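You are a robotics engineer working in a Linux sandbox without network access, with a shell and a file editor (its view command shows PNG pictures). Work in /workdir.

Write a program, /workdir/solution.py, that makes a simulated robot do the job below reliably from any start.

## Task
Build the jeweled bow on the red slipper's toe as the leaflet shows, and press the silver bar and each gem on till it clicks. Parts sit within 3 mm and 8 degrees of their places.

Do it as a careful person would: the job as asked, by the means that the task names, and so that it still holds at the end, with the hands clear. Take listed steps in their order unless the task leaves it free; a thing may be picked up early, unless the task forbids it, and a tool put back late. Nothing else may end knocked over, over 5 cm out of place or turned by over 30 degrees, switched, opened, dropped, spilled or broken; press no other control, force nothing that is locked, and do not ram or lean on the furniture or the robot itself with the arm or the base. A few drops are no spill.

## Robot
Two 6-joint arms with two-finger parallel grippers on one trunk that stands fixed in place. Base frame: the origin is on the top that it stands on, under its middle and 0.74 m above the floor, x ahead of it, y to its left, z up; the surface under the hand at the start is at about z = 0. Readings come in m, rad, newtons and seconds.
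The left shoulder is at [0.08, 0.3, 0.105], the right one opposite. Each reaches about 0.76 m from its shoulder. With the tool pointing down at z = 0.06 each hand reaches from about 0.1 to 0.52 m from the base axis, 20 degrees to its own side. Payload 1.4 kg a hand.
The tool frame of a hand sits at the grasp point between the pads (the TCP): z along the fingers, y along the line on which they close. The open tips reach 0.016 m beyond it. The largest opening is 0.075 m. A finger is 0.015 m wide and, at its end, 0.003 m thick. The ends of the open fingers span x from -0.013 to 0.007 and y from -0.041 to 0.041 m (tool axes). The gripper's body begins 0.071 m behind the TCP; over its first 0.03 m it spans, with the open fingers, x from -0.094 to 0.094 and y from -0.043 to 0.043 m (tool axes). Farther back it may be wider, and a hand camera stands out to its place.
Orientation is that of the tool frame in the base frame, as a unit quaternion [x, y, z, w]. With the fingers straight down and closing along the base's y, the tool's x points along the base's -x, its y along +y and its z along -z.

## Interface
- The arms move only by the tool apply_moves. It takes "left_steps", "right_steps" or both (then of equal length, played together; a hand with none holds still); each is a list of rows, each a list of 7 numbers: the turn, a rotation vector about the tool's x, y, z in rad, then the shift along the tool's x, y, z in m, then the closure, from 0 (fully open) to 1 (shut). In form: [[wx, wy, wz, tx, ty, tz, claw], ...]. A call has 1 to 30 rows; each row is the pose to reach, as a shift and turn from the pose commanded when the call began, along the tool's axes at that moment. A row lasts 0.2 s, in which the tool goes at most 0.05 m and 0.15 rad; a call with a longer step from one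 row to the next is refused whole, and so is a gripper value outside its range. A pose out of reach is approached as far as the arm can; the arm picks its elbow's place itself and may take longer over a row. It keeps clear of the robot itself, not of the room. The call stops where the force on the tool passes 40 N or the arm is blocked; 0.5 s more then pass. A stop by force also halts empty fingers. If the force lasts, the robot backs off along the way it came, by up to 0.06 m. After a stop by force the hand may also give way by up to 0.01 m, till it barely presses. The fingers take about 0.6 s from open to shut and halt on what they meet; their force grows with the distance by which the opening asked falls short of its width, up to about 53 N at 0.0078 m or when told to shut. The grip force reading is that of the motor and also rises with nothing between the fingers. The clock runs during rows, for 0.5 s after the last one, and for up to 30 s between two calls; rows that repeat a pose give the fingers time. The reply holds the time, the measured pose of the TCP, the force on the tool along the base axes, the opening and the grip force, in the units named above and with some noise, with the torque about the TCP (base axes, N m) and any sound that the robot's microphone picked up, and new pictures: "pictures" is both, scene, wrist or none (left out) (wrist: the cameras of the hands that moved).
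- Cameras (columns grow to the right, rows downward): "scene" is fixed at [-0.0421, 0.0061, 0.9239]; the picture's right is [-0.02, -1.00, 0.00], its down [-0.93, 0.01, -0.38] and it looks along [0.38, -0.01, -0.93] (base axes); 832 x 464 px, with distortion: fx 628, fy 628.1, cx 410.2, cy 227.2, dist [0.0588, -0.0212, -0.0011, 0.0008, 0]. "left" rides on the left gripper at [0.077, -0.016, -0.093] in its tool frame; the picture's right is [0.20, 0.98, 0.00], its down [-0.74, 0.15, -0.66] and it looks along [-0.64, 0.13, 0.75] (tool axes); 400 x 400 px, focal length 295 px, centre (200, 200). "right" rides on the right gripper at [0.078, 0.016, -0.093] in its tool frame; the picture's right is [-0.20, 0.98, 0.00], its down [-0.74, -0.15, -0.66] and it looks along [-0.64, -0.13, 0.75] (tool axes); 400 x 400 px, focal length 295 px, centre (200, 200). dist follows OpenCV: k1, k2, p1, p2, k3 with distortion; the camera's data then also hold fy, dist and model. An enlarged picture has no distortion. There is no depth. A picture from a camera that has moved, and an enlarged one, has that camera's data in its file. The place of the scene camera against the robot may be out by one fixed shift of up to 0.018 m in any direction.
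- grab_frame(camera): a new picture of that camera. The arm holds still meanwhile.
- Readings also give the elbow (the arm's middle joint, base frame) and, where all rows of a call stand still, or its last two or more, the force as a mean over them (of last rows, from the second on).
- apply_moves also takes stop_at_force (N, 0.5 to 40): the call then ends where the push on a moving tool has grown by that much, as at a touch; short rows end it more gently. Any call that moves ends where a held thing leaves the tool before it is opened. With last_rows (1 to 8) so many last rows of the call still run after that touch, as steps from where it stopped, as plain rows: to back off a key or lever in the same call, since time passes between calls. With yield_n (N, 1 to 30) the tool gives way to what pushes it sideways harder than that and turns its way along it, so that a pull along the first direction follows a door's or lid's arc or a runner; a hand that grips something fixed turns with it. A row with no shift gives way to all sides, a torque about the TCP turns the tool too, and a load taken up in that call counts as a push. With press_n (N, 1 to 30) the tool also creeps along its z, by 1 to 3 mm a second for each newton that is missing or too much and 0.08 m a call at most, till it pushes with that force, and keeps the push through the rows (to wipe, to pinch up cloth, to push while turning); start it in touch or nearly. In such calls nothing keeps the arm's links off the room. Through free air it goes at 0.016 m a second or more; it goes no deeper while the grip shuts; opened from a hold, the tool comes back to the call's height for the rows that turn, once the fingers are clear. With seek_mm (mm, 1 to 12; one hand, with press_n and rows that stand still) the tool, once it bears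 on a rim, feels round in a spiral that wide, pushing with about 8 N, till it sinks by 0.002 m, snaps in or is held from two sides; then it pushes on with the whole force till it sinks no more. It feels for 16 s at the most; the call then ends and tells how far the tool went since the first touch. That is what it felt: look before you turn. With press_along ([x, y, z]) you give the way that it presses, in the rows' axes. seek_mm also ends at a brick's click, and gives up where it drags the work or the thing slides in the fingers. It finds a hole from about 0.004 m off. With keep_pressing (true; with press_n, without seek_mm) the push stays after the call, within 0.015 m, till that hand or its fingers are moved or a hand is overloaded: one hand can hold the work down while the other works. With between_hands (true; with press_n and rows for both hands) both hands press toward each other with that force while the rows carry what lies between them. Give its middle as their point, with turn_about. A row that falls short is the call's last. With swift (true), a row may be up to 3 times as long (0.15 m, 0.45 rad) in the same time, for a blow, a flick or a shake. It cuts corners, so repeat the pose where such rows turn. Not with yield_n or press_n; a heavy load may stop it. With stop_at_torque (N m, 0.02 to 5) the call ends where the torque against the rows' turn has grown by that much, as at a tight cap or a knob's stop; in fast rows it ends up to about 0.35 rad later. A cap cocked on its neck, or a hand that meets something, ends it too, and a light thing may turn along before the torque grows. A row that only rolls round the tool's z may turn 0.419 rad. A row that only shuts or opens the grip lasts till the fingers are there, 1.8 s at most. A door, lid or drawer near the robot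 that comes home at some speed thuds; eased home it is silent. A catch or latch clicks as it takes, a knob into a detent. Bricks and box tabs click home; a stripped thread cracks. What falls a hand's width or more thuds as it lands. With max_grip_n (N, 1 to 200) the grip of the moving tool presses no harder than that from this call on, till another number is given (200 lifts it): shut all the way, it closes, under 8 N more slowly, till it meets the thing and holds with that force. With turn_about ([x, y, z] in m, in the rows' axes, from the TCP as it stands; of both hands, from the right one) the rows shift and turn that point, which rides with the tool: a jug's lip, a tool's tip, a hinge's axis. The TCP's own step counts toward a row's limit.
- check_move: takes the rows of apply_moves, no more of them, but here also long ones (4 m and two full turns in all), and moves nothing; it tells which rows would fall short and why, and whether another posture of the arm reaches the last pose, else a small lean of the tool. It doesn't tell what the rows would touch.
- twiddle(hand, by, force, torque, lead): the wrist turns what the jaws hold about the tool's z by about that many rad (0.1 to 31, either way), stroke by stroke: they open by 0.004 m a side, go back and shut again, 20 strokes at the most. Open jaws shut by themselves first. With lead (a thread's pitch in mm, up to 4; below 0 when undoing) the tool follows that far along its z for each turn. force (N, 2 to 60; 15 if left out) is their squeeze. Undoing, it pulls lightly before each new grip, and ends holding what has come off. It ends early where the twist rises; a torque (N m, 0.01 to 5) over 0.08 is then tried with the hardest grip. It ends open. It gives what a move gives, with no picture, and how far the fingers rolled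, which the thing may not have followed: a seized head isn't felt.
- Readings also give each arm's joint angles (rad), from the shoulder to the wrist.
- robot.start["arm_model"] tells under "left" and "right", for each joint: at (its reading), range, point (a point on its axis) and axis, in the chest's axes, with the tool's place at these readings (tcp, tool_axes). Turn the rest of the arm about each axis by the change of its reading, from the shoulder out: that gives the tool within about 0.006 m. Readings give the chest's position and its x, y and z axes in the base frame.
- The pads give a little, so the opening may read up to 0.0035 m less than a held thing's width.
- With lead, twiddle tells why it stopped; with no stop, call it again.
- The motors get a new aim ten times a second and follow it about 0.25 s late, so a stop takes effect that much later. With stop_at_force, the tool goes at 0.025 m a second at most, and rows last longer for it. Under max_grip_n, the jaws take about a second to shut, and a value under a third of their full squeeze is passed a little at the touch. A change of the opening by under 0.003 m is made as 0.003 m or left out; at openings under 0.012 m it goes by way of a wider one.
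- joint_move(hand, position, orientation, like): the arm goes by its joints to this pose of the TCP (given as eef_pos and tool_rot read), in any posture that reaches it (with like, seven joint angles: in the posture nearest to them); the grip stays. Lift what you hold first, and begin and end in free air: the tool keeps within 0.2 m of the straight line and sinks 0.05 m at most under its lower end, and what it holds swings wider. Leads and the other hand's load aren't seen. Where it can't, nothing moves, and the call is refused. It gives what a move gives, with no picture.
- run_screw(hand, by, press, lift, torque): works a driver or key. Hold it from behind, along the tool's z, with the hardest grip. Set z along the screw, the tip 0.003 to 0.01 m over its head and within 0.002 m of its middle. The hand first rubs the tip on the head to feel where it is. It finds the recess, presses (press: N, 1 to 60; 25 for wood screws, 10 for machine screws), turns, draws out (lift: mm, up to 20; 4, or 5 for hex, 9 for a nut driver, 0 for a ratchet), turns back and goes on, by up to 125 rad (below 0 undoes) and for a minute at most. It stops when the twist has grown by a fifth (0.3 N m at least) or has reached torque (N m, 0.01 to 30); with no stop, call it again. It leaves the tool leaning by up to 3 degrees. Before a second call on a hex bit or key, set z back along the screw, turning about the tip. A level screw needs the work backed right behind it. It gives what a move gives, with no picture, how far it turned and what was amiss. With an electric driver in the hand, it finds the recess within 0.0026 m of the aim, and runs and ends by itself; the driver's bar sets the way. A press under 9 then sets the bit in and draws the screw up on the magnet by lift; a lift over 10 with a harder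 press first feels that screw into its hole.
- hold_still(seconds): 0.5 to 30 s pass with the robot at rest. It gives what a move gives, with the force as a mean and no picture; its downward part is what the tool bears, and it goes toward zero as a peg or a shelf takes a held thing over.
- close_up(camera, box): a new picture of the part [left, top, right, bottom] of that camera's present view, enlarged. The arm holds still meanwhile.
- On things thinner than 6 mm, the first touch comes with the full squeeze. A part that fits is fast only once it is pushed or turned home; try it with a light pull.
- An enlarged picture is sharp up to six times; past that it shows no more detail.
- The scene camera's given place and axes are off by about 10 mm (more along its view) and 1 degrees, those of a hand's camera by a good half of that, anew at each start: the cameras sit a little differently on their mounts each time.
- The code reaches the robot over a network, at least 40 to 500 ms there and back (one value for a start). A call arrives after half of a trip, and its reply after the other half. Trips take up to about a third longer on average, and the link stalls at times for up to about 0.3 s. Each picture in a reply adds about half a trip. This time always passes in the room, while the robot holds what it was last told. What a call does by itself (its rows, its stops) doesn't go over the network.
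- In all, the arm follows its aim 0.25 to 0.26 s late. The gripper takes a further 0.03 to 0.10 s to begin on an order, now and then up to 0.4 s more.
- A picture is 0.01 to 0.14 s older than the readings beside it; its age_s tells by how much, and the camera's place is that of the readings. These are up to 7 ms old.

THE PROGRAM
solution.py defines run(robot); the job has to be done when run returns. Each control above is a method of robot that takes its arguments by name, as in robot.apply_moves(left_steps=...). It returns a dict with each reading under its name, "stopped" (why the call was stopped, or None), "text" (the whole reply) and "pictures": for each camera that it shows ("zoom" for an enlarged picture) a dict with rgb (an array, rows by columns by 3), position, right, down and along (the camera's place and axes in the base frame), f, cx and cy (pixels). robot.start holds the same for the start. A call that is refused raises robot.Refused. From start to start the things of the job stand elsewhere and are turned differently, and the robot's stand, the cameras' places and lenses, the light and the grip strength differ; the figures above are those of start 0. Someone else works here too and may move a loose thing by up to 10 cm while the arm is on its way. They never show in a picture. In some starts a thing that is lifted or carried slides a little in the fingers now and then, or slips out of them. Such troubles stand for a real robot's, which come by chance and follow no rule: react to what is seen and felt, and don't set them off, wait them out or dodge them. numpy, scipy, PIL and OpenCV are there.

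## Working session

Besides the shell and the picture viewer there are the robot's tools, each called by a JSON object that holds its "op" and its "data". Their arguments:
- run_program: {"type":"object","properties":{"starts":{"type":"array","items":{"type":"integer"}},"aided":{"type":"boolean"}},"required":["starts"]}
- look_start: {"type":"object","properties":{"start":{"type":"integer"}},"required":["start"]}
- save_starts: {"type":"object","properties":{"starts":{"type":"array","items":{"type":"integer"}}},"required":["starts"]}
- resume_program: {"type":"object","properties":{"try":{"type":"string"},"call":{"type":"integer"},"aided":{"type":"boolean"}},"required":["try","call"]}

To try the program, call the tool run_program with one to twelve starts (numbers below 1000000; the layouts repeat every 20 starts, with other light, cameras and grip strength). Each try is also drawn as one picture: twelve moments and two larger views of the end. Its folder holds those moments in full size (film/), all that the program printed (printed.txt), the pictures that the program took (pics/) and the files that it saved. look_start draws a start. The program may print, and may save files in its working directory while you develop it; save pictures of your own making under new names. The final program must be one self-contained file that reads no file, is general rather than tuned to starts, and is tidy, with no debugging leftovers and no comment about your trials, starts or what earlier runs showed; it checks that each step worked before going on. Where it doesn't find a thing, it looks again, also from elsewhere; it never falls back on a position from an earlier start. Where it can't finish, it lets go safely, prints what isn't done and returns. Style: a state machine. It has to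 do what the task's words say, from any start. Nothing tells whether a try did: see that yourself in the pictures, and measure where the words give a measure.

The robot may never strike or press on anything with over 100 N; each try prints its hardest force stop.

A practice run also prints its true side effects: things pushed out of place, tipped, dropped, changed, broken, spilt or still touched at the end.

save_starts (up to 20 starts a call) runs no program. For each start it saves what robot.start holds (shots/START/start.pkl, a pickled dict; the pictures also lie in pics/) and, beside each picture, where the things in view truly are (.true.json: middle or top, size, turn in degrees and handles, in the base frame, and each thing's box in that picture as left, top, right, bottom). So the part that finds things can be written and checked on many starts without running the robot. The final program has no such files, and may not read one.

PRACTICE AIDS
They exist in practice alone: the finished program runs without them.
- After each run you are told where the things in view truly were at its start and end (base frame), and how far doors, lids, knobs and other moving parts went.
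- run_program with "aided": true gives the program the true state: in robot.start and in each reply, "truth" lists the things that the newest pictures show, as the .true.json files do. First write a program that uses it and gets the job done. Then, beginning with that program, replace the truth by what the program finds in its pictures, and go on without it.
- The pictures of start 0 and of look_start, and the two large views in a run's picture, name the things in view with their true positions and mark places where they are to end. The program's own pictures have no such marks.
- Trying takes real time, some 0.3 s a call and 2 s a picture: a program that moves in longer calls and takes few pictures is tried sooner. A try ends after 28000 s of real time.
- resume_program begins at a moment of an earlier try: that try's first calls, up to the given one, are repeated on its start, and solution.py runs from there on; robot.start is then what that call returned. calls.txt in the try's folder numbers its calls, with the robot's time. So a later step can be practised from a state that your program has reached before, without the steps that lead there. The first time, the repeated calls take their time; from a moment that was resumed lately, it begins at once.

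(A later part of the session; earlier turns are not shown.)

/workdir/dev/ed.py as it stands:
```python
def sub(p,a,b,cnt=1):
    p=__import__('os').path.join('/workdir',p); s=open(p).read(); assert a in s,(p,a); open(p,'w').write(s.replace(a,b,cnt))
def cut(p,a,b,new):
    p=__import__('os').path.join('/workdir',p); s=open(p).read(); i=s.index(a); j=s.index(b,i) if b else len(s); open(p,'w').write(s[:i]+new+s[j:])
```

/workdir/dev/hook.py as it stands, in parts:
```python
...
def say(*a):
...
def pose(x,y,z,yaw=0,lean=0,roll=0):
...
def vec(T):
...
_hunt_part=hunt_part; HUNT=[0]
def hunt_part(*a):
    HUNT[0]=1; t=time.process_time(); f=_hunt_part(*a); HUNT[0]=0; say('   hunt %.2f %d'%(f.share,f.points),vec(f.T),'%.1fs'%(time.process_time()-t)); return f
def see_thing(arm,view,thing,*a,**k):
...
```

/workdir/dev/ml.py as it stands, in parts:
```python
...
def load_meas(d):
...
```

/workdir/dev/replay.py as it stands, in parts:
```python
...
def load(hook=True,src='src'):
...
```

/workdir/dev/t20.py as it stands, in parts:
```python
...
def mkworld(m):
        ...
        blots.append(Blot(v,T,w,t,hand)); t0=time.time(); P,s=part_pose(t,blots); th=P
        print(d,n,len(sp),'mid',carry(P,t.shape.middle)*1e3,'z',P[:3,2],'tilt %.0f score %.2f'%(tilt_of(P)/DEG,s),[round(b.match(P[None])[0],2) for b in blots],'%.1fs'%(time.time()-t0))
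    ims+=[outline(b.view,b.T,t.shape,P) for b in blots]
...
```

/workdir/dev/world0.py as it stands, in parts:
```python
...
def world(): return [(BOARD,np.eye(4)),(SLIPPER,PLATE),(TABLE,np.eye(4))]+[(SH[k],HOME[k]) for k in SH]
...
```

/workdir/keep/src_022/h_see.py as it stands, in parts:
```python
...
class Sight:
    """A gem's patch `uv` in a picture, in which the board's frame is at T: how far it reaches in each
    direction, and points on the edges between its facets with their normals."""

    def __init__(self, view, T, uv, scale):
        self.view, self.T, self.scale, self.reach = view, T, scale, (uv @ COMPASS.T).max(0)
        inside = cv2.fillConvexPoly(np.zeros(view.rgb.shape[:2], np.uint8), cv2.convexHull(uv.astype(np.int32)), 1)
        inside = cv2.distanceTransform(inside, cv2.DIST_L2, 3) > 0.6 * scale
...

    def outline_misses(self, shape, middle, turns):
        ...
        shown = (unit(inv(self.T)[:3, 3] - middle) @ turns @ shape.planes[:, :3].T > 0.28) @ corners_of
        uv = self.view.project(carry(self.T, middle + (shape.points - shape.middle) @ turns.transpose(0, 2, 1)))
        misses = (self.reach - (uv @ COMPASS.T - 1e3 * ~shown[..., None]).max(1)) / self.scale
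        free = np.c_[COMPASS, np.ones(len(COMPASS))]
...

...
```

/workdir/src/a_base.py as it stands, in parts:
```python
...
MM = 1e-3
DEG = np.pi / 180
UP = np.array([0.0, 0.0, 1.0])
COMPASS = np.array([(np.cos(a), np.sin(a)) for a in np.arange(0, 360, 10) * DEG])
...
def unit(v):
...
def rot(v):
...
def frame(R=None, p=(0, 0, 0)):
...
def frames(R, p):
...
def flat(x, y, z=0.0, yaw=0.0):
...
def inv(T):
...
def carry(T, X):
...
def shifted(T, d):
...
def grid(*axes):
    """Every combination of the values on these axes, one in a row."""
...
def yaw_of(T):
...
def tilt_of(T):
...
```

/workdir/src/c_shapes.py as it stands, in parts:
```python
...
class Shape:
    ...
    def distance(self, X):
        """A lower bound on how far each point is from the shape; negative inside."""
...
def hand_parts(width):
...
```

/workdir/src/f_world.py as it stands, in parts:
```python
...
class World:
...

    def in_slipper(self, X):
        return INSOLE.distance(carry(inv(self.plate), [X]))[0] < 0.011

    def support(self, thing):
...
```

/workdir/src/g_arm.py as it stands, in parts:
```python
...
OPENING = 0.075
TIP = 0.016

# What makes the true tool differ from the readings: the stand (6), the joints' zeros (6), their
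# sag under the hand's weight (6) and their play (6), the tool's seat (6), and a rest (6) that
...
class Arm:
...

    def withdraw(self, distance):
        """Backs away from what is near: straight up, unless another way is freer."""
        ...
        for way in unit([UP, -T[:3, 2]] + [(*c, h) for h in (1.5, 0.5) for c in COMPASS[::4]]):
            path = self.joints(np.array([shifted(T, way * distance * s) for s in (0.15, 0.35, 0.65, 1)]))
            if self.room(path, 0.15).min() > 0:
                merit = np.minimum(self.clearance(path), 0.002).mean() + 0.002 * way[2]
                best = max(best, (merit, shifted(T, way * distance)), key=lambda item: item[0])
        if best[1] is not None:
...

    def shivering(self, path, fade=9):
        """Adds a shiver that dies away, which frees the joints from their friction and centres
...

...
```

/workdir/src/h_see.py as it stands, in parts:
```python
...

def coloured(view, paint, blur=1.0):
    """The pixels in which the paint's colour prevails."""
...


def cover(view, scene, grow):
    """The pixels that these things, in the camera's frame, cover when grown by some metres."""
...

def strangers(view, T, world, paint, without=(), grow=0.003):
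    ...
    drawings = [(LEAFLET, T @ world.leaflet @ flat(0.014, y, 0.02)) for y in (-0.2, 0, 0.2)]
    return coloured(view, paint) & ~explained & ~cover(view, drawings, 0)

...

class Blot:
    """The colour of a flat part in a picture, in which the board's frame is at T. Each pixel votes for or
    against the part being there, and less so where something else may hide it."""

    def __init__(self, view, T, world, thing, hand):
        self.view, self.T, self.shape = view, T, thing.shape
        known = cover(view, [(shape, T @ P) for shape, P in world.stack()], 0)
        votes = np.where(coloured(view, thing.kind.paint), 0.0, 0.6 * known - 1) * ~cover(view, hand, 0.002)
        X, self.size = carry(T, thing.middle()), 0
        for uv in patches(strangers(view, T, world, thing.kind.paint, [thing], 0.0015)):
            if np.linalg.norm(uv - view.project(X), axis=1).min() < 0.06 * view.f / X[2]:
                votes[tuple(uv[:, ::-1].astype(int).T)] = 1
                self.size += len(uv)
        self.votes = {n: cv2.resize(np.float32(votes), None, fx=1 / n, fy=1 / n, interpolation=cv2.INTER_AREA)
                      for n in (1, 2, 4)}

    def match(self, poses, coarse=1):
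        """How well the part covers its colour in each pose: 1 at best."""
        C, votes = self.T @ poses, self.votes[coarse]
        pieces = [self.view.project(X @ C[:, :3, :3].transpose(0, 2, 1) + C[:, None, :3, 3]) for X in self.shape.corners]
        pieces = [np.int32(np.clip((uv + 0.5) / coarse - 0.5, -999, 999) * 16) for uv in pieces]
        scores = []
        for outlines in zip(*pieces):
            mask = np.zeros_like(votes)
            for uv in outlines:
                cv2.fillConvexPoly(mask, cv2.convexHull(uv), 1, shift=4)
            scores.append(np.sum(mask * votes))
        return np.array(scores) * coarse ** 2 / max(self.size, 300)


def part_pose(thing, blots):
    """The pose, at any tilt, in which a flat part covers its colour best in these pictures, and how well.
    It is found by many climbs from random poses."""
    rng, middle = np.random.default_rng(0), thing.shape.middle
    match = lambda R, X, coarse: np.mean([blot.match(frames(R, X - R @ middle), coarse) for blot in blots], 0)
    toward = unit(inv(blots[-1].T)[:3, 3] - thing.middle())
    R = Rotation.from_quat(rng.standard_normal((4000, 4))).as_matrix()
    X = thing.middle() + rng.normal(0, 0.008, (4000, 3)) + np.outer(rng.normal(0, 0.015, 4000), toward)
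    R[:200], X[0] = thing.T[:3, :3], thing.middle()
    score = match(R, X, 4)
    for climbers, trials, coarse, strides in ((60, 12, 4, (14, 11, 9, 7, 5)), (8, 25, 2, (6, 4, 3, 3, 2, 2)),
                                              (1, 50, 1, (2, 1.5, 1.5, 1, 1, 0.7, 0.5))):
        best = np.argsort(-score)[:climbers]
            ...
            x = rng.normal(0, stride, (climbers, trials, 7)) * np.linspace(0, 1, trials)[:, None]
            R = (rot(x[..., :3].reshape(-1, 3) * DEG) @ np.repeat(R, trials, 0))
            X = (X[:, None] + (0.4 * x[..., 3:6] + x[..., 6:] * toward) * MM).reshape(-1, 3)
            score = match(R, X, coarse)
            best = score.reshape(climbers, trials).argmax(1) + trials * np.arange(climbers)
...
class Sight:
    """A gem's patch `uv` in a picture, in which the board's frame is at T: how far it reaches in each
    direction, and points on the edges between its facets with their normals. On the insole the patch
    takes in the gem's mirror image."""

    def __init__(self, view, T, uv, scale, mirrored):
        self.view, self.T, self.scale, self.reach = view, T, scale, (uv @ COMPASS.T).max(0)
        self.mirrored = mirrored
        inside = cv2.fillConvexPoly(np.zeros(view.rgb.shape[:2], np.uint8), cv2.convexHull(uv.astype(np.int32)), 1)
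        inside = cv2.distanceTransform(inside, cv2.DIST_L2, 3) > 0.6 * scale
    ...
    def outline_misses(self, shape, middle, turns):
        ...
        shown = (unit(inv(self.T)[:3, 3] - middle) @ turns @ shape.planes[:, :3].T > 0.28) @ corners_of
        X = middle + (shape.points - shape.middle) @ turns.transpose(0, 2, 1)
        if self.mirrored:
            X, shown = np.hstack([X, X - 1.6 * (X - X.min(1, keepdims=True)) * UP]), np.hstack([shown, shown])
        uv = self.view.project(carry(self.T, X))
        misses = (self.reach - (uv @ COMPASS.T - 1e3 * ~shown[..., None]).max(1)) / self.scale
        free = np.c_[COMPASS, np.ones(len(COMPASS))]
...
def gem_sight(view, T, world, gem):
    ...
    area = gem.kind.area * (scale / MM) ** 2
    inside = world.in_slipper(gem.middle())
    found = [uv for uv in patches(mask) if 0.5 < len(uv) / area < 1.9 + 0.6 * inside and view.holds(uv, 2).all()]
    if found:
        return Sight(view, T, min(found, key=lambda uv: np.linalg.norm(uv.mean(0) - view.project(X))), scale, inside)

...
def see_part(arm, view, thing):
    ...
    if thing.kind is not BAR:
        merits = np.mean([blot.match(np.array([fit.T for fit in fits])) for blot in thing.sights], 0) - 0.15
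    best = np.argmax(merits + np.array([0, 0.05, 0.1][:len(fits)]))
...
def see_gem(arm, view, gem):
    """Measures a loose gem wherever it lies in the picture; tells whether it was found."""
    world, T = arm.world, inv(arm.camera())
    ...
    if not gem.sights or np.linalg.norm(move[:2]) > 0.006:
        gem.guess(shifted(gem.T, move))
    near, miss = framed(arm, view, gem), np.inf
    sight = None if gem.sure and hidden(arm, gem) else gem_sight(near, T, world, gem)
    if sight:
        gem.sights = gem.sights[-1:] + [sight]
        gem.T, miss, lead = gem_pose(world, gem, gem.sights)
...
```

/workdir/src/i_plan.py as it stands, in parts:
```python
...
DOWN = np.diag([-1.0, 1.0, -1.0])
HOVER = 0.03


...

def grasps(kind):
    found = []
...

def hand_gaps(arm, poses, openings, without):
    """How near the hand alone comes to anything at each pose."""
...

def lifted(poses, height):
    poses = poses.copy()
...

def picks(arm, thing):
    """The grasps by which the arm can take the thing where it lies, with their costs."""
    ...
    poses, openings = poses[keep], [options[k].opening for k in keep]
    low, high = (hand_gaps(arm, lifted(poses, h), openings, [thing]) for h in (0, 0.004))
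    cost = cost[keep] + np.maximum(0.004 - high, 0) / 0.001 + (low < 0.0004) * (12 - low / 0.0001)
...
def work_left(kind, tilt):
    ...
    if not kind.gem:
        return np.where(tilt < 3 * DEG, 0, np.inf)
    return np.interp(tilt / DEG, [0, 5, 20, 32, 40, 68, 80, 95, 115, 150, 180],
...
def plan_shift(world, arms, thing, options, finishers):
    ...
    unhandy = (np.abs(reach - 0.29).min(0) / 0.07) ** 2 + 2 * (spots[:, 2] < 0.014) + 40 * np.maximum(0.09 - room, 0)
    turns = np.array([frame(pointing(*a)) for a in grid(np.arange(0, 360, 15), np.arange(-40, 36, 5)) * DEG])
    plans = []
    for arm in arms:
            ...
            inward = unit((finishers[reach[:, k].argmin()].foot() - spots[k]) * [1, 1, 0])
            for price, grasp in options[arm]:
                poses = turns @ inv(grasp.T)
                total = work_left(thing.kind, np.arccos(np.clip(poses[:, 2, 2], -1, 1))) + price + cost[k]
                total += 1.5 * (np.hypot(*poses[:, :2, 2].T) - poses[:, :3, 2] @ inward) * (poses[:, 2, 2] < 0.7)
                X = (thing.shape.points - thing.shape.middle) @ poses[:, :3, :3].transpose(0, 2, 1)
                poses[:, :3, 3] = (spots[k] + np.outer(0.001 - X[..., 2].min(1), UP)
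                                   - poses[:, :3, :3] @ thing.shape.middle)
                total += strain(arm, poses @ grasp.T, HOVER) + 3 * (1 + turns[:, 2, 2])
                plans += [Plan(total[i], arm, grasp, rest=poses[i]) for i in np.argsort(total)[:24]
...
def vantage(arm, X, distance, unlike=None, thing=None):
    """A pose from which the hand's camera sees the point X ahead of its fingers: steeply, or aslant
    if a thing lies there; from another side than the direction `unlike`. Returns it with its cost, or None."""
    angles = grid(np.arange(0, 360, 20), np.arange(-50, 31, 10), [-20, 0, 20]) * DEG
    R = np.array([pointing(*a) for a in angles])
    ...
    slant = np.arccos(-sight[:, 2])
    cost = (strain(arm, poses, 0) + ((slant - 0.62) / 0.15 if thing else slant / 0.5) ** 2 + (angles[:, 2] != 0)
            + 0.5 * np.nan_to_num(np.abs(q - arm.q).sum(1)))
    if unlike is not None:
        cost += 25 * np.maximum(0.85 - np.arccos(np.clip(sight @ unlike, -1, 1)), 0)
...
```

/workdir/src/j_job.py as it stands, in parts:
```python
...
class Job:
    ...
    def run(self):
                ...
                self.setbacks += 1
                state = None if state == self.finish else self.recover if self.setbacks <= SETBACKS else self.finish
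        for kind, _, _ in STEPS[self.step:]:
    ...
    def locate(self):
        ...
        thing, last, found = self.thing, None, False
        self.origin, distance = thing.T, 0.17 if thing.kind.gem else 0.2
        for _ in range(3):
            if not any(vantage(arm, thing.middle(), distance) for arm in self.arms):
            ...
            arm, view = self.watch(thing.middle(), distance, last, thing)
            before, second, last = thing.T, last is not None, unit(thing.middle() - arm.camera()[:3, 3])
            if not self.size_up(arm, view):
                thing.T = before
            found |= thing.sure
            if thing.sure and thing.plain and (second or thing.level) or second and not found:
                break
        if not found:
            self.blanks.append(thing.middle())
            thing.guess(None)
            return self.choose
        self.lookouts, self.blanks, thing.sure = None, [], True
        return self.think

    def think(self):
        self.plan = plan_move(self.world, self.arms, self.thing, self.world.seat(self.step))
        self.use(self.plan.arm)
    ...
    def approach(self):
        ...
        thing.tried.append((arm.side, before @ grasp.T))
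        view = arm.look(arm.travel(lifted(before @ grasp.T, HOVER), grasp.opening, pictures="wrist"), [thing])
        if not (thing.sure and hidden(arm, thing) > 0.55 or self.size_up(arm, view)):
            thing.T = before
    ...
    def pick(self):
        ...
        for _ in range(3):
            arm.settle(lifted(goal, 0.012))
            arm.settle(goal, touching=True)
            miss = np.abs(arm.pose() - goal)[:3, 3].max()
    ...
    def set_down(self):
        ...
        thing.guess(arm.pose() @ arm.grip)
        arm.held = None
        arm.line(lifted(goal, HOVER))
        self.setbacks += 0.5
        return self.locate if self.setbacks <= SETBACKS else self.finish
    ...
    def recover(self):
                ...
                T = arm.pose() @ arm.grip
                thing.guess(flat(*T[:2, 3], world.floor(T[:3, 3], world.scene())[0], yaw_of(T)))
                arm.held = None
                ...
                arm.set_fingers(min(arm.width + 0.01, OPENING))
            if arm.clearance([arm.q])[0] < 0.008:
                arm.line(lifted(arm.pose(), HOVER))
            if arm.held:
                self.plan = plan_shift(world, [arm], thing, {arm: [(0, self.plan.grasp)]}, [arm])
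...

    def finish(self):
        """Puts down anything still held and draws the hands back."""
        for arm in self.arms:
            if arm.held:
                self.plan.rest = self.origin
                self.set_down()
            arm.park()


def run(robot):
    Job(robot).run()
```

View /workdir/v.png

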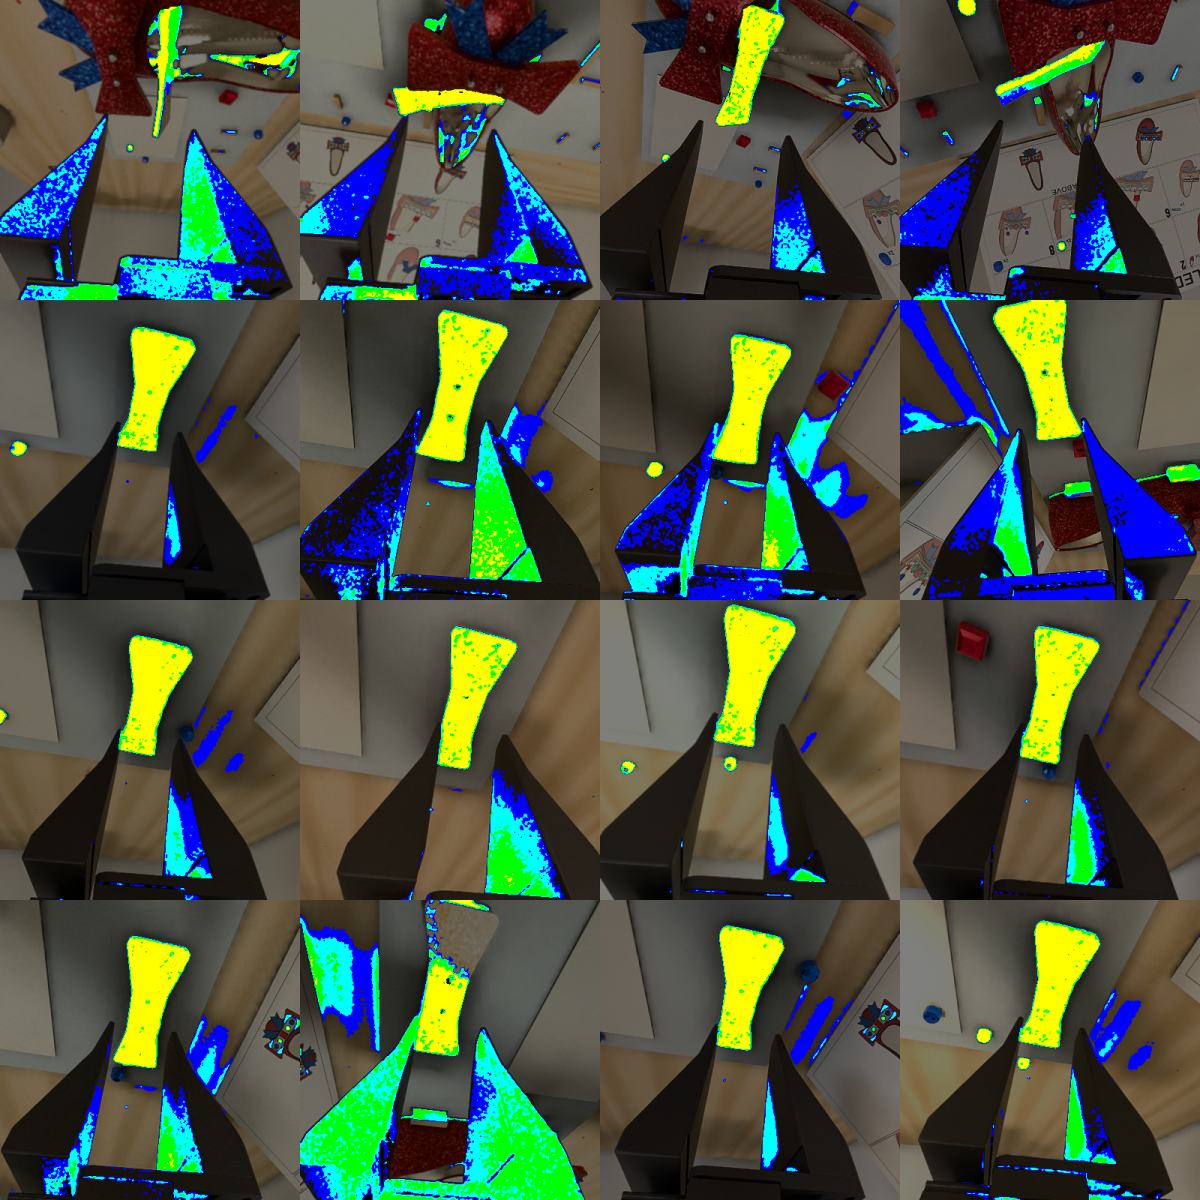

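```bash
cd /workdir && cat > /tmp/e3.py <<'E'
exec(open('/workdir/dev/ed.py').read())
H='src/h_see.py'
cut(H,'def coloured(','def cover(','''def colouring(view, paint):
    """For each pixel, how strongly it has the paint's colour: plainly from 1 on."""
    r, g, b = np.moveaxis(view.features(1.0)[..., :3], 2, 0)
    return {"red": (r - np.maximum(g, b)) / 0.33, "green": (g - np.maximum(r, b)) / 0.14,
            "blue": (b - np.maximum(r, g)) / 0.12, "gold": (g - b) / 0.27 * (np.abs(r - g - 0.11) < 0.11)}[paint]


''')
sub(H,'return coloured(view, paint) & ~explained','return (colouring(view, paint) > 1) & ~explained')
cut(H,'class Blot:','def part_pose(','''class Blot:
    """The colour of a flat part in a picture, in which the board's frame is at T. Each pixel votes for or
    against the part being there, and less so where glare or something else may hide it."""

    def __init__(self, view, T, world, thing, hand):
        self.view, self.T, self.shape = view, T, thing.shape
        X, own, self.size = carry(T, thing.middle()), np.zeros(view.rgb.shape[:2], np.uint8), 300
        for uv in patches(strangers(view, T, world, thing.kind.paint, [thing], 0.0015) & ~cover(view, hand, 0)):
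            if np.linalg.norm(uv - view.project(X), axis=1).min() < 0.06 * view.f / X[2]:
                own[tuple(uv[:, ::-1].astype(int).T)] = 1
                self.size = max(self.size, len(uv))
        votes = np.clip((colouring(view, thing.kind.paint) - 0.6) / 0.4, -1, 1)
        votes = np.where(votes > 0, votes * cv2.dilate(own, np.ones((3, 3))), votes * (view.rgb.max(2) < 250))
        votes *= np.where(cover(view, [(shape, T @ P) for shape, P in world.stack()], 0) & (votes < 0), 0.6, 1)
        votes = np.float32(votes * ~cover(view, hand, 0.001))
        self.votes = {n: cv2.resize(votes, None, fx=1 / n, fy=1 / n, interpolation=cv2.INTER_AREA) for n in (1, 2, 4)}

    def count(self, poses, coarse):
        """The votes that the part gathers in each pose."""
        C, votes = self.T @ poses, self.votes[coarse]
        pieces = [self.view.project(X @ C[:, :3, :3].transpose(0, 2, 1) + C[:, None, :3, 3]) for X in self.shape.corners]
        pieces = [np.int32(np.clip((uv + 0.5) / coarse - 0.5, -999, 999) * 16) for uv in pieces]
        counts = []
        for outlines in zip(*pieces):
            mask = np.zeros_like(votes)
            for uv in outlines:
                cv2.fillConvexPoly(mask, cv2.convexHull(uv), 1, shift=4)
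            counts.append(np.sum(mask * votes))
        return np.array(counts) * coarse ** 2


def match(blots, poses, coarse=1):
    """How well a flat part covers its colour in each pose: about 1 at best."""
    return np.sum([blot.count(poses, coarse) for blot in blots], 0) / sum(blot.size for blot in blots)


''')
sub(H,"    match = lambda R, X, coarse: np.mean([blot.match(frames(R, X - R @ middle), coarse) for blot in blots], 0)\n","")
sub(H,"score = match(R, X, 4)","score = match(blots, frames(R, X - R @ middle), 4)")
sub(H,"score = match(R, X, coarse)","score = match(blots, frames(R, X - R @ middle), coarse)")
sub(H,"R = (rot(x[..., :3].reshape(-1, 3) * DEG) @ np.repeat(R, trials, 0))","R = rot(x[..., :3].reshape(-1, 3) * DEG) @ np.repeat(R, trials, 0)")
sub(H,"merits = np.mean([blot.match(np.array([fit.T for fit in fits])) for blot in thing.sights], 0) - 0.15","merits = match(thing.sights, np.array([fit.T for fit in fits])) - 0.15")
sub(H,"((60, 12, 4, (14, 11, 9, 7, 5)), (8, 25, 2, (6, 4, 3, 3, 2, 2)),\n                                              (1, 50, 1, (2, 1.5, 1.5, 1, 1, 0.7, 0.5)))","((100, 15, 4, (16, 14, 12, 10, 8, 6)), (12, 40, 2, (8, 6, 5, 4, 3, 3)),\n                                              (1, 80, 1, (4, 3, 2, 2, 1, 1, 0.5)))")
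E
python3 /tmp/e3.py; sed -i 's/\[round(b.match(P\[None\])\[0\],2) for b in blots\]/np.array([match([b],P[None])[0] for b in blots])/' dev/t20.py; python3 dev/t20.py; grep -n coloured src/*.py dev/hook.py; python3 dev/tru.py runs/022_start218 99 163 "small" | tail -2; python3 dev/tru.py runs/022_start214 70 112 "small" | tail -2
```

```text
022_start203 15 1 mid [-13.92  49.5   33.83] z [0.23 0.78 0.58] tilt 55 score 0.99 [0.99] 0.4s
022_start203 18 1 mid [-14.12  49.09  34.58] z [0.24 0.78 0.58] tilt 54 score 0.99 [0.99 0.99] 0.9s
022_start203 21 1 mid [-13.95  49.11  34.39] z [0.23 0.78 0.58] tilt 55 score 0.98 [0.99 0.98 0.98] 1.3s
022_start203 25 1 mid [-13.52  59.14  27.43] z [-0.05  0.64  0.76] tilt 40 score 0.99 [0.99] 0.4s
022_start203 28 1 mid [-15.41  59.17  30.68] z [-0.04  0.67  0.74] tilt 42 score 0.98 [0.99 0.98] 0.9s
022_start218 42 1 mid [-25.85 -57.75  -2.14] z [0.97 0.09 0.22] tilt 77 score 0.93 [0.93] 0.4s
022_start218 45 1 mid [-25.79 -19.98  65.17] z [0.97 0.06 0.25] tilt 76 score 0.78 [0.88 0.72] 0.8s
022_start214 70 1 mid [-21.63 -31.19  58.58] z [0.55 0.24 0.8 ] tilt 37 score 1.13 [1.13] 0.4s
022_start214 73 1 mid [-21.82 -30.54  60.3 ] z [0.58 0.22 0.78] tilt 38 score 1.13 [1.13 1.15] 0.8s
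022_start216 9 2 mid [  1.16 104.74  18.71] z [0.13 0.25 0.96] tilt 16 score 1.43 [1.43] 0.4s
022_start216 12 1 mid [ -0.92 104.81  21.55] z [0.16 0.25 0.95] tilt 17 score 1.07 [1.42 0.97] 0.9s
src/h_see.py:295:    """The pose in which a coloured flat part matches this picture and those before, unless it has moved."""
99 sma100(-25 -21 62 y-91 t73) 
116 sma100(-27 -21 62 y-94 t54) 
70 sma100(-23 -30 62 y-86 t34) 
```

View /workdir/v.png

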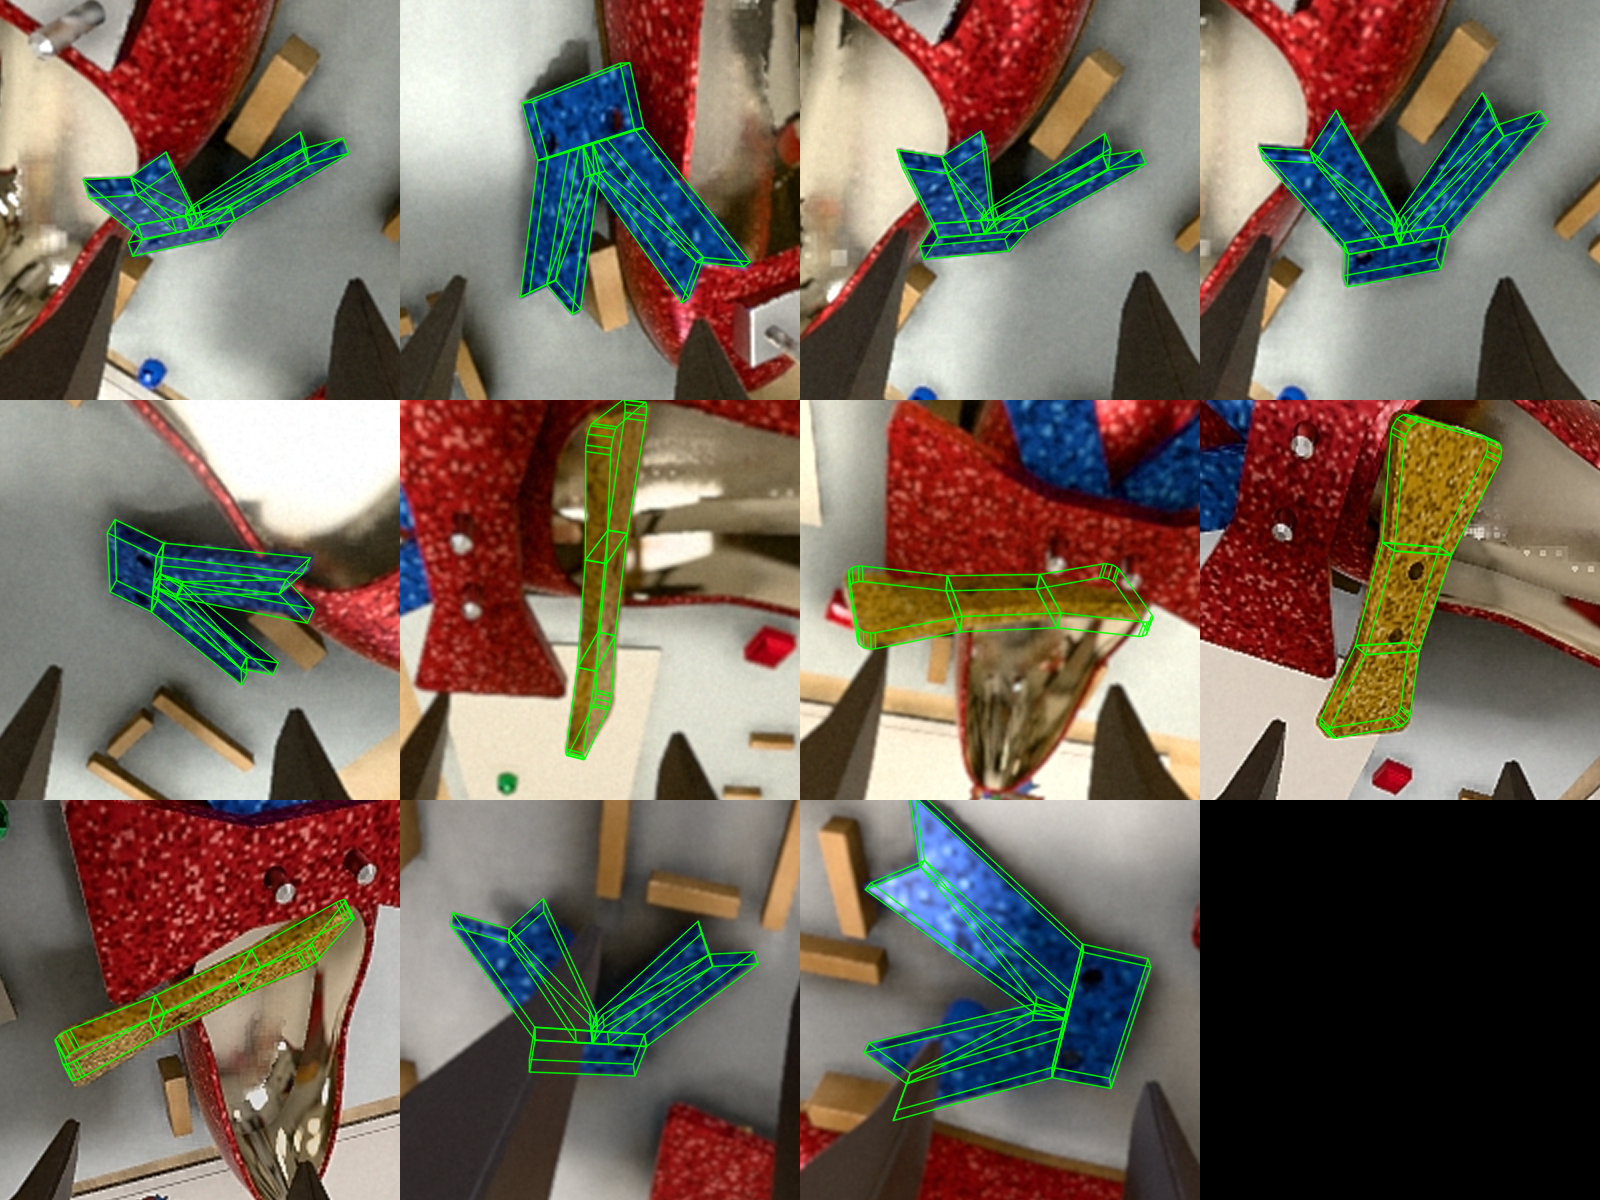

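```bash
cd /workdir && cat > dev/t22.py <<'E'
__name__='x'; exec(open('/workdir/dev/t20.py').read())
import io,glob
for d in ('023_start9','023_start16'):
    M=load_meas('runs/'+d); L=pickle.load(open('runs/'+d+'/log.pkl','rb'))
    B=[t for e in L for t in e['reply'].get('truth') or [] if 'board' in t['name']][0]['centre']
    pics=[(e,p) for e in L for p in (e.get('pictures') or {}).values()]
    dec=lambda p: np.array(Image.open(io.BytesIO(p['rgb'])))
    for f in sorted(glob.glob('runs/'+d+'/o*shoe.jpg')):
        n=int(f.split('/o')[-1][:3]); m=M[n-1]; v=m['views'][0]; T=m['out']; w=mkworld(m)
        i=[i for i,(e,p) in enumerate(pics) if dec(p).shape==v.rgb.shape and (dec(p)==v.rgb).all()][0]
        e,p=pics[i+1]; near=View(dict(p,rgb=dec(p))); near.set_white(v.white)
        for t in w.things[4:]: t.T=None
        for tr in e['reply']['truth']:
            c=np.array(tr['centre'])-[B[0],B[1],0]
            if 'gem' not in tr['name'] or abs(c[1])>.03: continue
            g=w.things[4 if 'square' in tr['name'] else 5 if tr['size'][0]>.0135 else 7]
            sp=spot(v,T,w,g.kind,[g],True); sp=sorted(sp,key=lambda P:np.linalg.norm(P[:3,3]-c))
            if not sp: print(d,n,g.kind.name,'not spotted'); continue
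            g.T=sp[0]; s=gem_sight(near,T,w,g)
            if not s: print(d,n,g.kind.name,len(sp),'no sight',(g.middle()-c)*1e3); g.T=None; continue
            P,miss,lead=gem_pose(w,g,[s]); print(d,n,g.kind.name,len(sp),'err',(carry(P,g.shape.middle)-c)*1e3,'tilt %.0f/%.0f miss %.2f lead %.2f'%(tilt_of(P)/DEG,tr['tilt'],miss,lead),s.mirrored,'slant %.0f'%(np.arccos(unit(inv(T)[:3,3]-c)[2])/DEG)); g.T=None
E
python3 dev/t22.py
```

```text
023_start9 12 red gem 1 err [0.22 0.18 0.25] tilt 0/0 miss 1.27 lead 0.02 True slant 23
023_start9 14 red gem 1 err [ 0.07 -1.42  0.25] tilt 0/0 miss 1.28 lead 0.21 True slant 34
023_start9 20 red gem 1 no sight [-2.32  0.44 -0.  ]
023_start9 20 green gem 1 err [-3.66 -1.1   2.38] tilt 53/0 miss 1.51 lead 0.04 True slant 30
023_start9 22 red gem not spotted
023_start9 22 green gem 1 no sight [-11.33 -26.03  11.66]
023_start9 28 red gem 1 no sight [ 0.66 -0.91 -0.  ]
023_start9 28 green gem 1 err [-0.84 -0.07  0.25] tilt 0/0 miss 0.65 lead 0.06 True slant 28
023_start9 28 blue gem 1 err [-55.1  -49.03 -15.03] tilt 45/0 miss 3.47 lead 0.10 False slant 19
023_start16 12 red gem 1 err [ 0.37 -0.87  1.77] tilt 15/0 miss 1.11 lead 0.07 True slant 13
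023_start16 14 red gem 1 err [-0.33  3.11  0.25] tilt 0/0 miss 1.58 lead 0.02 True slant 33
023_start16 20 red gem 1 err [1.14 0.71 4.25] tilt 90/0 miss 1.51 lead 0.15 True slant 21
023_start16 20 green gem 1 err [ 1.08 -2.52  2.17] tilt 30/0 miss 1.50 lead 0.03 True slant 12
023_start16 22 red gem 1 err [-0.52  0.56  0.25] tilt 0/0 miss 1.02 lead 0.29 True slant 32
023_start16 22 green gem 2 err [-1.18 -0.5   0.76] tilt 90/0 miss 0.88 lead 0.01 True slant 42
023_start16 28 red gem 1 no sight [ 0.59 -0.55  0.  ]
023_start16 28 green gem 1 err [-32.1   24.53   0.92] tilt 7/0 miss 1.03 lead 0.03 True slant 13
023_start16 28 green gem 1 err [-0.1   0.53  0.92] tilt 7/0 miss 1.03 lead 0.03 True slant 25
023_start16 30 red gem not spotted
023_start16 30 green gem 2 err [-1.52  0.04  1.81] tilt 75/0 miss 0.88 lead 0.07 True slant 42
023_start16 30 green gem 2 err [ 30.5  -22.98   0.25] tilt 0/0 miss 0.77 lead 0.01 True slant 32
```

```bash
cd /workdir && cat > /tmp/e4.py <<'E'
exec(open('/workdir/dev/ed.py').read())
H='src/h_see.py'
sub(H,'''    def __init__(self, view, T, uv, scale, mirrored):
        self.view, self.T, self.scale, self.reach = view, T, scale, (uv @ COMPASS.T).max(0)
        self.mirrored = mirrored
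''','''    def __init__(self, view, T, uv, scale):
        self.view, self.T, self.scale, self.reach = view, T, scale, (uv @ COMPASS.T).max(0)
''')
sub(H,'''direction, and points on the edges between its facets with their normals. On the insole the patch
    takes in the gem's mirror image."""''','''direction, and points on the edges between its facets with their normals."""''')
cut(H,'        X = middle + (shape.points - shape.middle) @ turns.transpose(0, 2, 1)\n        if self.mirrored','        misses = (self.reach','''        uv = self.view.project(carry(self.T, middle + (shape.points - shape.middle) @ turns.transpose(0, 2, 1)))
''')
sub(H,'''    inside = world.in_slipper(gem.middle())
''','')
sub(H,'1.9 + 0.6 * inside','1.9'); sub(H,'scale, inside)','scale)')
sub(H,'''    """Measures a loose gem wherever it lies in the picture; tells whether it was found."""''','''    """Measures a loose gem wherever it lies in the picture; tells whether it was found. On the insole it
    runs into its mirror image, so only its place is taken."""''')
sub(H,'''        gem.guess(shifted(gem.T, move))
    near,''','''        gem.guess(shifted(gem.T, move))
    if world.in_slipper(gem):
        gem.T = flat(*(gem.middle() - gem.shape.middle))
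        return True
    near,''')
sub('src/f_world.py','''    def in_slipper(self, X):
        return INSOLE.distance(carry(inv(self.plate), [X]))[0] < 0.011
''','''    def in_slipper(self, thing):
        """Whether this is a gem that lies on the insole."""
        return thing.kind.gem and INSOLE.distance(carry(inv(self.plate), [thing.middle()]))[0] < 0.0075
''')
P='src/i_plan.py'
cut(P,'def grasps(kind):','def hand_gaps(','''def from_above(x, yaws, width, low, leans, cost=0.0, y=0.0, seats=True):
    """Grasps by two opposite sides, with the fingertips `low` above the underside."""
    return [Grasp(pointing(yaw * DEG, lean * DEG), (x, y, low + 4.5 * np.sin(abs(lean) * DEG)), width, gap,
                  cost + min((lean / 12) ** 2, 20 if seats else 3) + (gap < 5), seats)
            for yaw, lean, gap in grid(yaws, leans, [5, 3])]


def gem_grasps(kind):
    yaws = np.arange(0, 360, 90) if kind is RED_GEM else np.arange(15, 360, 30)
    width = 2 * kind.shape.high[0] / MM * (1 if kind is RED_GEM else 0.966)
    found = from_above(0, yaws, width, 4.8, [0, -10, 10, -20, 20, -30, 30])
    for yaw, lean, deep, height in grid(yaws, np.arange(40, 321, 10), [3.5, 2.2], [5, 7.5]):
        R = pointing(yaw * DEG, lean * DEG)
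        found.append(Grasp(R, UP * height + R[:, 2] * deep, width, 4, 0.5 * (deep < 3) + (height > 5), False))
    for yaw, turn in grid(np.arange(0, 360, 15), [90, -90]):
        R = rot(UP * yaw * DEG) @ rot([turn * DEG, 0, 0])
        found.append(Grasp(R, UP * 6.25 + R[:, 2] * 3.5, 12.5, 3, 2, False))
    return found


def rescue_grasps(kind, width):
    """Grasps for a flat part that lies awkwardly: aslant by its edges, or by its two faces."""
    shape, leans, thickness = kind.shape, [0, -15, 15, -30, 30, -45, 45, -60], kind.shape.high[2] / MM
    places = {RIBBON: [(4, 0, 0, width), (-29, 20.5, -28, 19.5), (-29, -20.5, 28, 19.5)],
              BAR: [(0, y, 90, width) for y in (0, -28, 28)]}.get(kind, [(0, 0, 90, width)])
    found = [grasp for x, y, yaw, across in places
             for grasp in from_above(x, [yaw, yaw + 180], across, 0, leans, 5 + abs(y) / 15, y, False)]
    for yaw in np.arange(0, 360, 20) * DEG:
        way, tips = rot(UP * yaw)[:, 0], grid(np.arange(-48, 49, 8), np.arange(-56, 57, 8), [4.8])
        inside = lambda back, aside: shape.distance((tips - back * way + aside * np.cross(UP, way)) * MM) < MM / 100
        for x, y, _ in tips[inside(0, 0) & inside(6, 3) & inside(6, -3) & ~inside(13, 0)]:
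            found += [Grasp(np.c_[np.cross(side, way), side, way], (x, y, thickness / 2), thickness, 6,
                            6 + np.hypot(x, y) / 15, False) for side in (UP, -UP)]
    X = edge_points(shape, 0.004)
    return [grasp for grasp in found if all(part.distance(carry(inv(grasp.T @ P), X)).min() > 0
                                            for part, P in hand_parts(grasp.width + 0.002))]


@lru_cache(None)
def grasps(kind):
    if kind.gem:
        return gem_grasps(kind)
    if kind is RIBBON:
        return from_above(5, [0], 34, 0.8, [0, -10, 10, -20]) + rescue_grasps(kind, 34)
    width = {LARGE_BOW: 26, SMALL_BOW: 24, BAR: 20}[kind]
    return (from_above(0, [90, -90], width, 0.8, [0, -10, 10, -20, 20])
            + from_above(0, [90, -90], width, 2.3, [0, -10, 10, -30, 30], cost=4) + rescue_grasps(kind, width))


''')
cut(P,'def lifted(','def picks(','''def backed(poses, distance):
    """Poses drawn back by the steepest way that runs along the fingers' pads."""
    across = poses[..., :3, 1]
    return shifted(poses, distance * unit(UP - across[..., 2:] * across))


def strain(arm, poses, rise):
    """What it costs the arm to be at these poses and above them; inf if it cannot. A stretched arm is unsteady."""
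    q = arm.joints(poses)
    room = np.minimum(arm.room(q), arm.room(arm.joints(backed(poses, rise))))
    return np.where(room > 0.035, 12 * np.maximum(0.16 - room, 0) + (np.maximum(0.8 - q[:, 2], 0) / 0.1) ** 2, np.inf)


def reachable(arm, T, opening, rise, without):
    """Whether the whole arm is free, or at most grazes something, at T and on the way up from there."""
    path = [arm.joints(backed(T, h)) for h in (0, rise / 2, rise)]
    return min(arm.room(q) for q in path) > 0.02 and arm.clearance(path, opening, without).min() > -0.002


''')
sub(P,'hand_gaps(arm, lifted(poses, h), openings, [thing]) for h in (0, 0.004)','hand_gaps(arm, backed(poses, h), openings, [thing]) for h in (0, 0.004)')
sub(P,"return np.where(tilt < 3 * DEG, 0, np.inf)","return np.where(tilt < 55 * DEG, 3 * (tilt > 3 * DEG) + tilt / (8 * DEG), np.inf)")
sub(P,'''    turns = np.array([frame(pointing(*a)) for a in grid(np.arange(0, 360, 15), np.arange(-40, 36, 5)) * DEG])
''','''    swings = [0] if thing.kind.gem else [0, -45, 45]
    turns = np.array([frame(pointing(*a)) for a in grid(np.arange(0, 360, 15), np.arange(-40, 36, 5), swings) * DEG])
''')
sub(P,'for price, grasp in options[arm]:','for price, grasp in options[arm][:None if thing.kind.gem else 40]:')
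sub(P,"* (poses[:, 2, 2] < 0.7)\n","* (poses[:, 2, 2] < 0.55)\n")
sub(P,"total += strain(arm, poses @ grasp.T, HOVER) + 3 * (1 + turns[:, 2, 2])","total += strain(arm, poses @ grasp.T, HOVER) + 3 * (1 + turns[:, 2, 2]) - 100 * X[..., 2].min(1)")
sub(P,'''steeply, or aslant
    if a thing lies there; from another side than the direction `unlike`. Returns it with its cost, or None."""''','''steeply, or aslant
    if a thing lies there in the open; from another side than the direction `unlike`. Returns it with its
    cost, or None."""''')
sub(P,'''    cost = (strain(arm, poses, 0) + ((slant - 0.62) / 0.15 if thing else slant / 0.5) ** 2 + (angles[:, 2] != 0)
            + 0.5 * np.nan_to_num(np.abs(q - arm.q).sum(1)))
''','''    best_slant, leeway = (0, 0.5) if not thing else (0, 0.1) if arm.world.in_slipper(thing) else (0.62, 0.15)
    cost = (strain(arm, poses, 0) + ((slant - best_slant) / leeway) ** 2 + (angles[:, 2] != 0)
            + 0.5 * np.nan_to_num(np.abs(q - arm.q).sum(1)))
    if thing and not thing.kind.gem:
        cost += 25 * np.maximum(0.55 - np.abs(sight @ thing.T[:3, 2]), 0)
''')
J='src/j_job.py'
sub(J,'''        self.origin, distance = thing.T, 0.17 if thing.kind.gem else 0.2
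''','''        self.origin, distance, thing.sights = thing.T, 0.17 if thing.kind.gem else 0.2, []
''')
sub(J,'''            before, second, last = thing.T, last is not None, unit(thing.middle() - arm.camera()[:3, 3])
''','''            before, second, last = thing.T, last is not None, unit(thing.middle() - arm.camera()[:3, 3])
            inside = self.world.in_slipper(thing)
''')
sub(J,'''            found |= thing.sure
            if thing.sure and thing.plain and (second or thing.level) or second and not found:
                break
''','''            found |= thing.sure
            if self.world.in_slipper(thing) and not inside:
                last = None
            elif thing.sure and (inside or thing.plain and (second or thing.level)) or second and not found:
                break
''')
sub(J,"arm.travel(lifted(before @ grasp.T, HOVER)","arm.travel(backed(before @ grasp.T, HOVER)")
sub(J,"if not (thing.sure and hidden(arm, thing) > 0.55 or self.size_up(arm, view)):","if not (thing.sure and (hidden(arm, thing) > 0.55 or self.world.in_slipper(thing)) or self.size_up(arm, view)):")
sub(J,'''            arm.settle(lifted(goal, 0.012))
''','''            arm.settle(backed(goal, 0.012))
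            if arm.pose()[2, 3] > goal[2, 3] + 0.021:
                raise Trouble(f"something is in the way over the {thing.kind.name}")
''')
sub(J,'''        thing.guess(None)
        arm.line(lifted(goal, HOVER))
        return self.bring if self.plan.rest is None else self.set_down
''','''        thing.guess(None)
        if self.plan.rest is None:
            arm.line(lifted(goal, HOVER))
            return self.bring
        arm.withdraw(HOVER)
        return self.set_down
''')
sub(J,'''        arm.held = None
        arm.line(lifted(goal, HOVER))
''','''        arm.held = None
        arm.line(backed(goal, HOVER))
''')
sub(J,'''                thing.guess(flat(*T[:2, 3], world.floor(T[:3, 3], world.scene())[0], yaw_of(T)))''','''                thing.guess(flat(*T[:2, 3], world.floor(T[:3, 3], T[2, 3] + 0.01, world.scene())[0], yaw_of(T)))''')
sub(J,'''                arm.line(lifted(arm.pose(), HOVER))
''','''                arm.withdraw(HOVER)
''')
cut(J,'    def finish(self):','def run(robot)','''    def finish(self):
        """Puts down anything still held and draws the hands back."""
        for arm in self.arms:
            for action in (self.let_go, Arm.get_clear, Arm.park):
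                try:
                    action(arm)
                except (Trouble, self.robot.Refused) as trouble:
                    print(f"Setback: {trouble}")

    def let_go(self, arm):
        """Puts a held part back where it was taken, or else on what is under it."""
        if arm.held:
            try:
                self.plan.rest = self.origin
                self.set_down()
            finally:
                if arm.held:
                    arm.play(list(arm.straight(lifted(arm.pose(), -arm.clearance([arm.q])[0]), 0.003, 1)))
                    arm.set_fingers(arm.width + 0.01)
                    arm.held = None


''')
sub(J,'''            if arm.clearance([arm.q])[0] < 0.008:
                arm.withdraw(HOVER)
''','''            arm.get_clear()
''')
sub('src/g_arm.py','''    def shivering(self''','''    def get_clear(self):
        if self.clearance([self.q])[0] < 0.008:
            self.withdraw(HOVER)

    def shivering(self''')
sub('src/g_arm.py','TIP = 0.016\n','TIP = 0.016\nHOVER = 0.03\n'); sub(P,'HOVER = 0.03\n','')
sub('src/g_arm.py','def withdraw(self, distance):','def withdraw(self):')
s=open('/workdir/src/g_arm.py').read().replace('way * distance * s','way * HOVER * s').replace('way * distance)','way * HOVER)').replace('self.withdraw(HOVER)','self.withdraw()'); open('/workdir/src/g_arm.py','w').write(s)
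sub(J,'arm.withdraw(HOVER)','arm.withdraw()')
sub(J,"state = None if state == self.finish else self.recover if self.setbacks <= SETBACKS else self.finish","state = self.recover if self.setbacks <= SETBACKS else self.finish")
sub('dev/hook.py',"HUNT[0]=1; t=time.process_time(); f=_hunt_part(*a); HUNT[0]=0; say('   hunt %.2f %d'%(f.share,f.points),vec(f.T),'%.1fs'%(time.process_time()-t)); return f",
"t=time.process_time(); T=_hunt_part(*a); th=a[2]; say('   hunt',len(th.sights),'%.2f'%match(th.sights,T[None])[0],carry(T,th.shape.middle)*1e3,'z',T[:3,2],'%.1fs'%(time.process_time()-t)); return T\n_hunt_bar=hunt_bar\ndef hunt_bar(*a):\n    HUNT[0]=1; t=time.process_time(); T=_hunt_bar(*a); HUNT[0]=0; say('   hunt bar',vec(T),'%.1fs'%(time.process_time()-t)); return T")
E
python3 /tmp/e4.py; python3 build.py && python3 - <<'E'
import time,solution as s
for k in (s.RIBBON,s.LARGE_BOW,s.SMALL_BOW,s.BAR,s.RED_GEM):
    t=time.time(); g=s.grasps(k); import collections; print(k.name,len(g),collections.Counter((round(x.width*1e3,1),x.seats) for x in g),round(time.time()-t,2))
E
cat dev/t8.py
```

```text
ribbon 246 Counter({(np.float64(5.0), False): 210, (34.0, False): 24, (34.0, True): 8, (19.5, False): 4}) 0.09
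large bow 232 Counter({(np.float64(7.0), False): 168, (26.0, True): 40, (26.0, False): 24}) 0.06
small bow 272 Counter({(np.float64(6.0), False): 208, (24.0, True): 40, (24.0, False): 24}) 0.07
silver bar 268 Counter({(np.float64(8.0), False): 132, (20.0, False): 96, (20.0, True): 40}) 0.08
red gem 568 Counter({(np.float64(16.0), False): 464, (np.float64(16.0), True): 56, (12.5, False): 48}) 0.02
# offline planner test
exec(open('/workdir/dev/world0.py').read())
import time
class R0:
    def __init__(s,st): s.start=st
def make(s):
    st=load_start(s); w=World(); b=BOARDS[s]; w.base=inv(flat(b[0],b[1]))
    tr=truth(s); lf=[t for t in tr if 'leaflet' in t['name']]
    if lf: lf=lf[0]; w.leaflet=flat(lf['centre'][0]-b[0],lf['centre'][1]-b[1],0,(lf['yaw']+90)*DEG)@flat(-.0965,0)
    L,R=Arm(R0(st),'left',w),Arm(R0(st),'right',w); L.other,R.other=R,L
    w.things=w.things[:4]
    for a in (L,R):
        a.q=a.rest; a.ready=True
    for t in tr:
        if 'gem' in t['name']:
            kind=RED_GEM if 'square' in t['name'] else GREEN_GEM if max(t['size'])>.0135 else BLUE_GEM
            p=np.array(t['centre'])-[b[0],b[1],0]
            g=Thing(kind,frame(rot(UP*t['yaw']*DEG)@rot([t['tilt']*DEG,0,0]))); g.T=shifted(g.T,p-g.middle()); rest_on_floor(w,g); w.things.append(g)
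    return w,L,R
if __name__=='__main__':
  np.set_printoptions(precision=2)
  for s in map(int,sys.argv[1:]):
    w,L,R=make(s); print('layout',s,BOARDS[s])
    for k,(kind,_,_) in enumerate(STEPS):
        left=[t for t in w.things if t.kind is kind and not t.seated]
        if not left: print('  missing',kind.name); continue
        th=left[0]; out='  %-10s (%4.0f %4.0f t%3.0f)'%(kind.name,*th.middle()[:2]*1e3,tilt_of(th.T)/DEG)
        v=[vantage(a,th.middle(),.17,None,th) for a in (L,R)]; out+=' v'+''.join('-' if x is None else 'LR'[i] for i,x in enumerate(v))
        for n in range(5):
            t=time.time()
            try: p=plan_move(w,[L,R],th,w.seat(k))
            except Trouble as e: out+=' !! %s'%e; break
            T=th.T@p.grasp.T
            out+=' | %s c%.1f lean%.0f %.1fs'%(p.arm.side[0],p.cost,np.arccos(-T[2,2])/DEG,time.time()-t)
            if p.rest is None: break
            th.T=p.rest; tl=tilt_of(th.T)/DEG; out+=' ->(%.0f %.0f t%.0f)'%(*th.middle()[:2]*1e3,tl)
            new=0 if tl<36 else 90 if tl<140 else 180
            if kind.gem and tl>.1:
                ax=unit(np.cross(UP,th.T[:3,2])); m=th.middle(); th.T=frame(rot(ax*(new-tl)*DEG)@th.T[:3,:3]); th.T=shifted(th.T,m-th.middle()); th.T=shifted(th.T,UP*(w.floor(m)[0]-carry(th.T,th.shape.points)[:,2].min()))
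        print(out); th.T=w.seat(k)@(p.turn if p.turn is not None else np.eye(4)); th.seated=True
```

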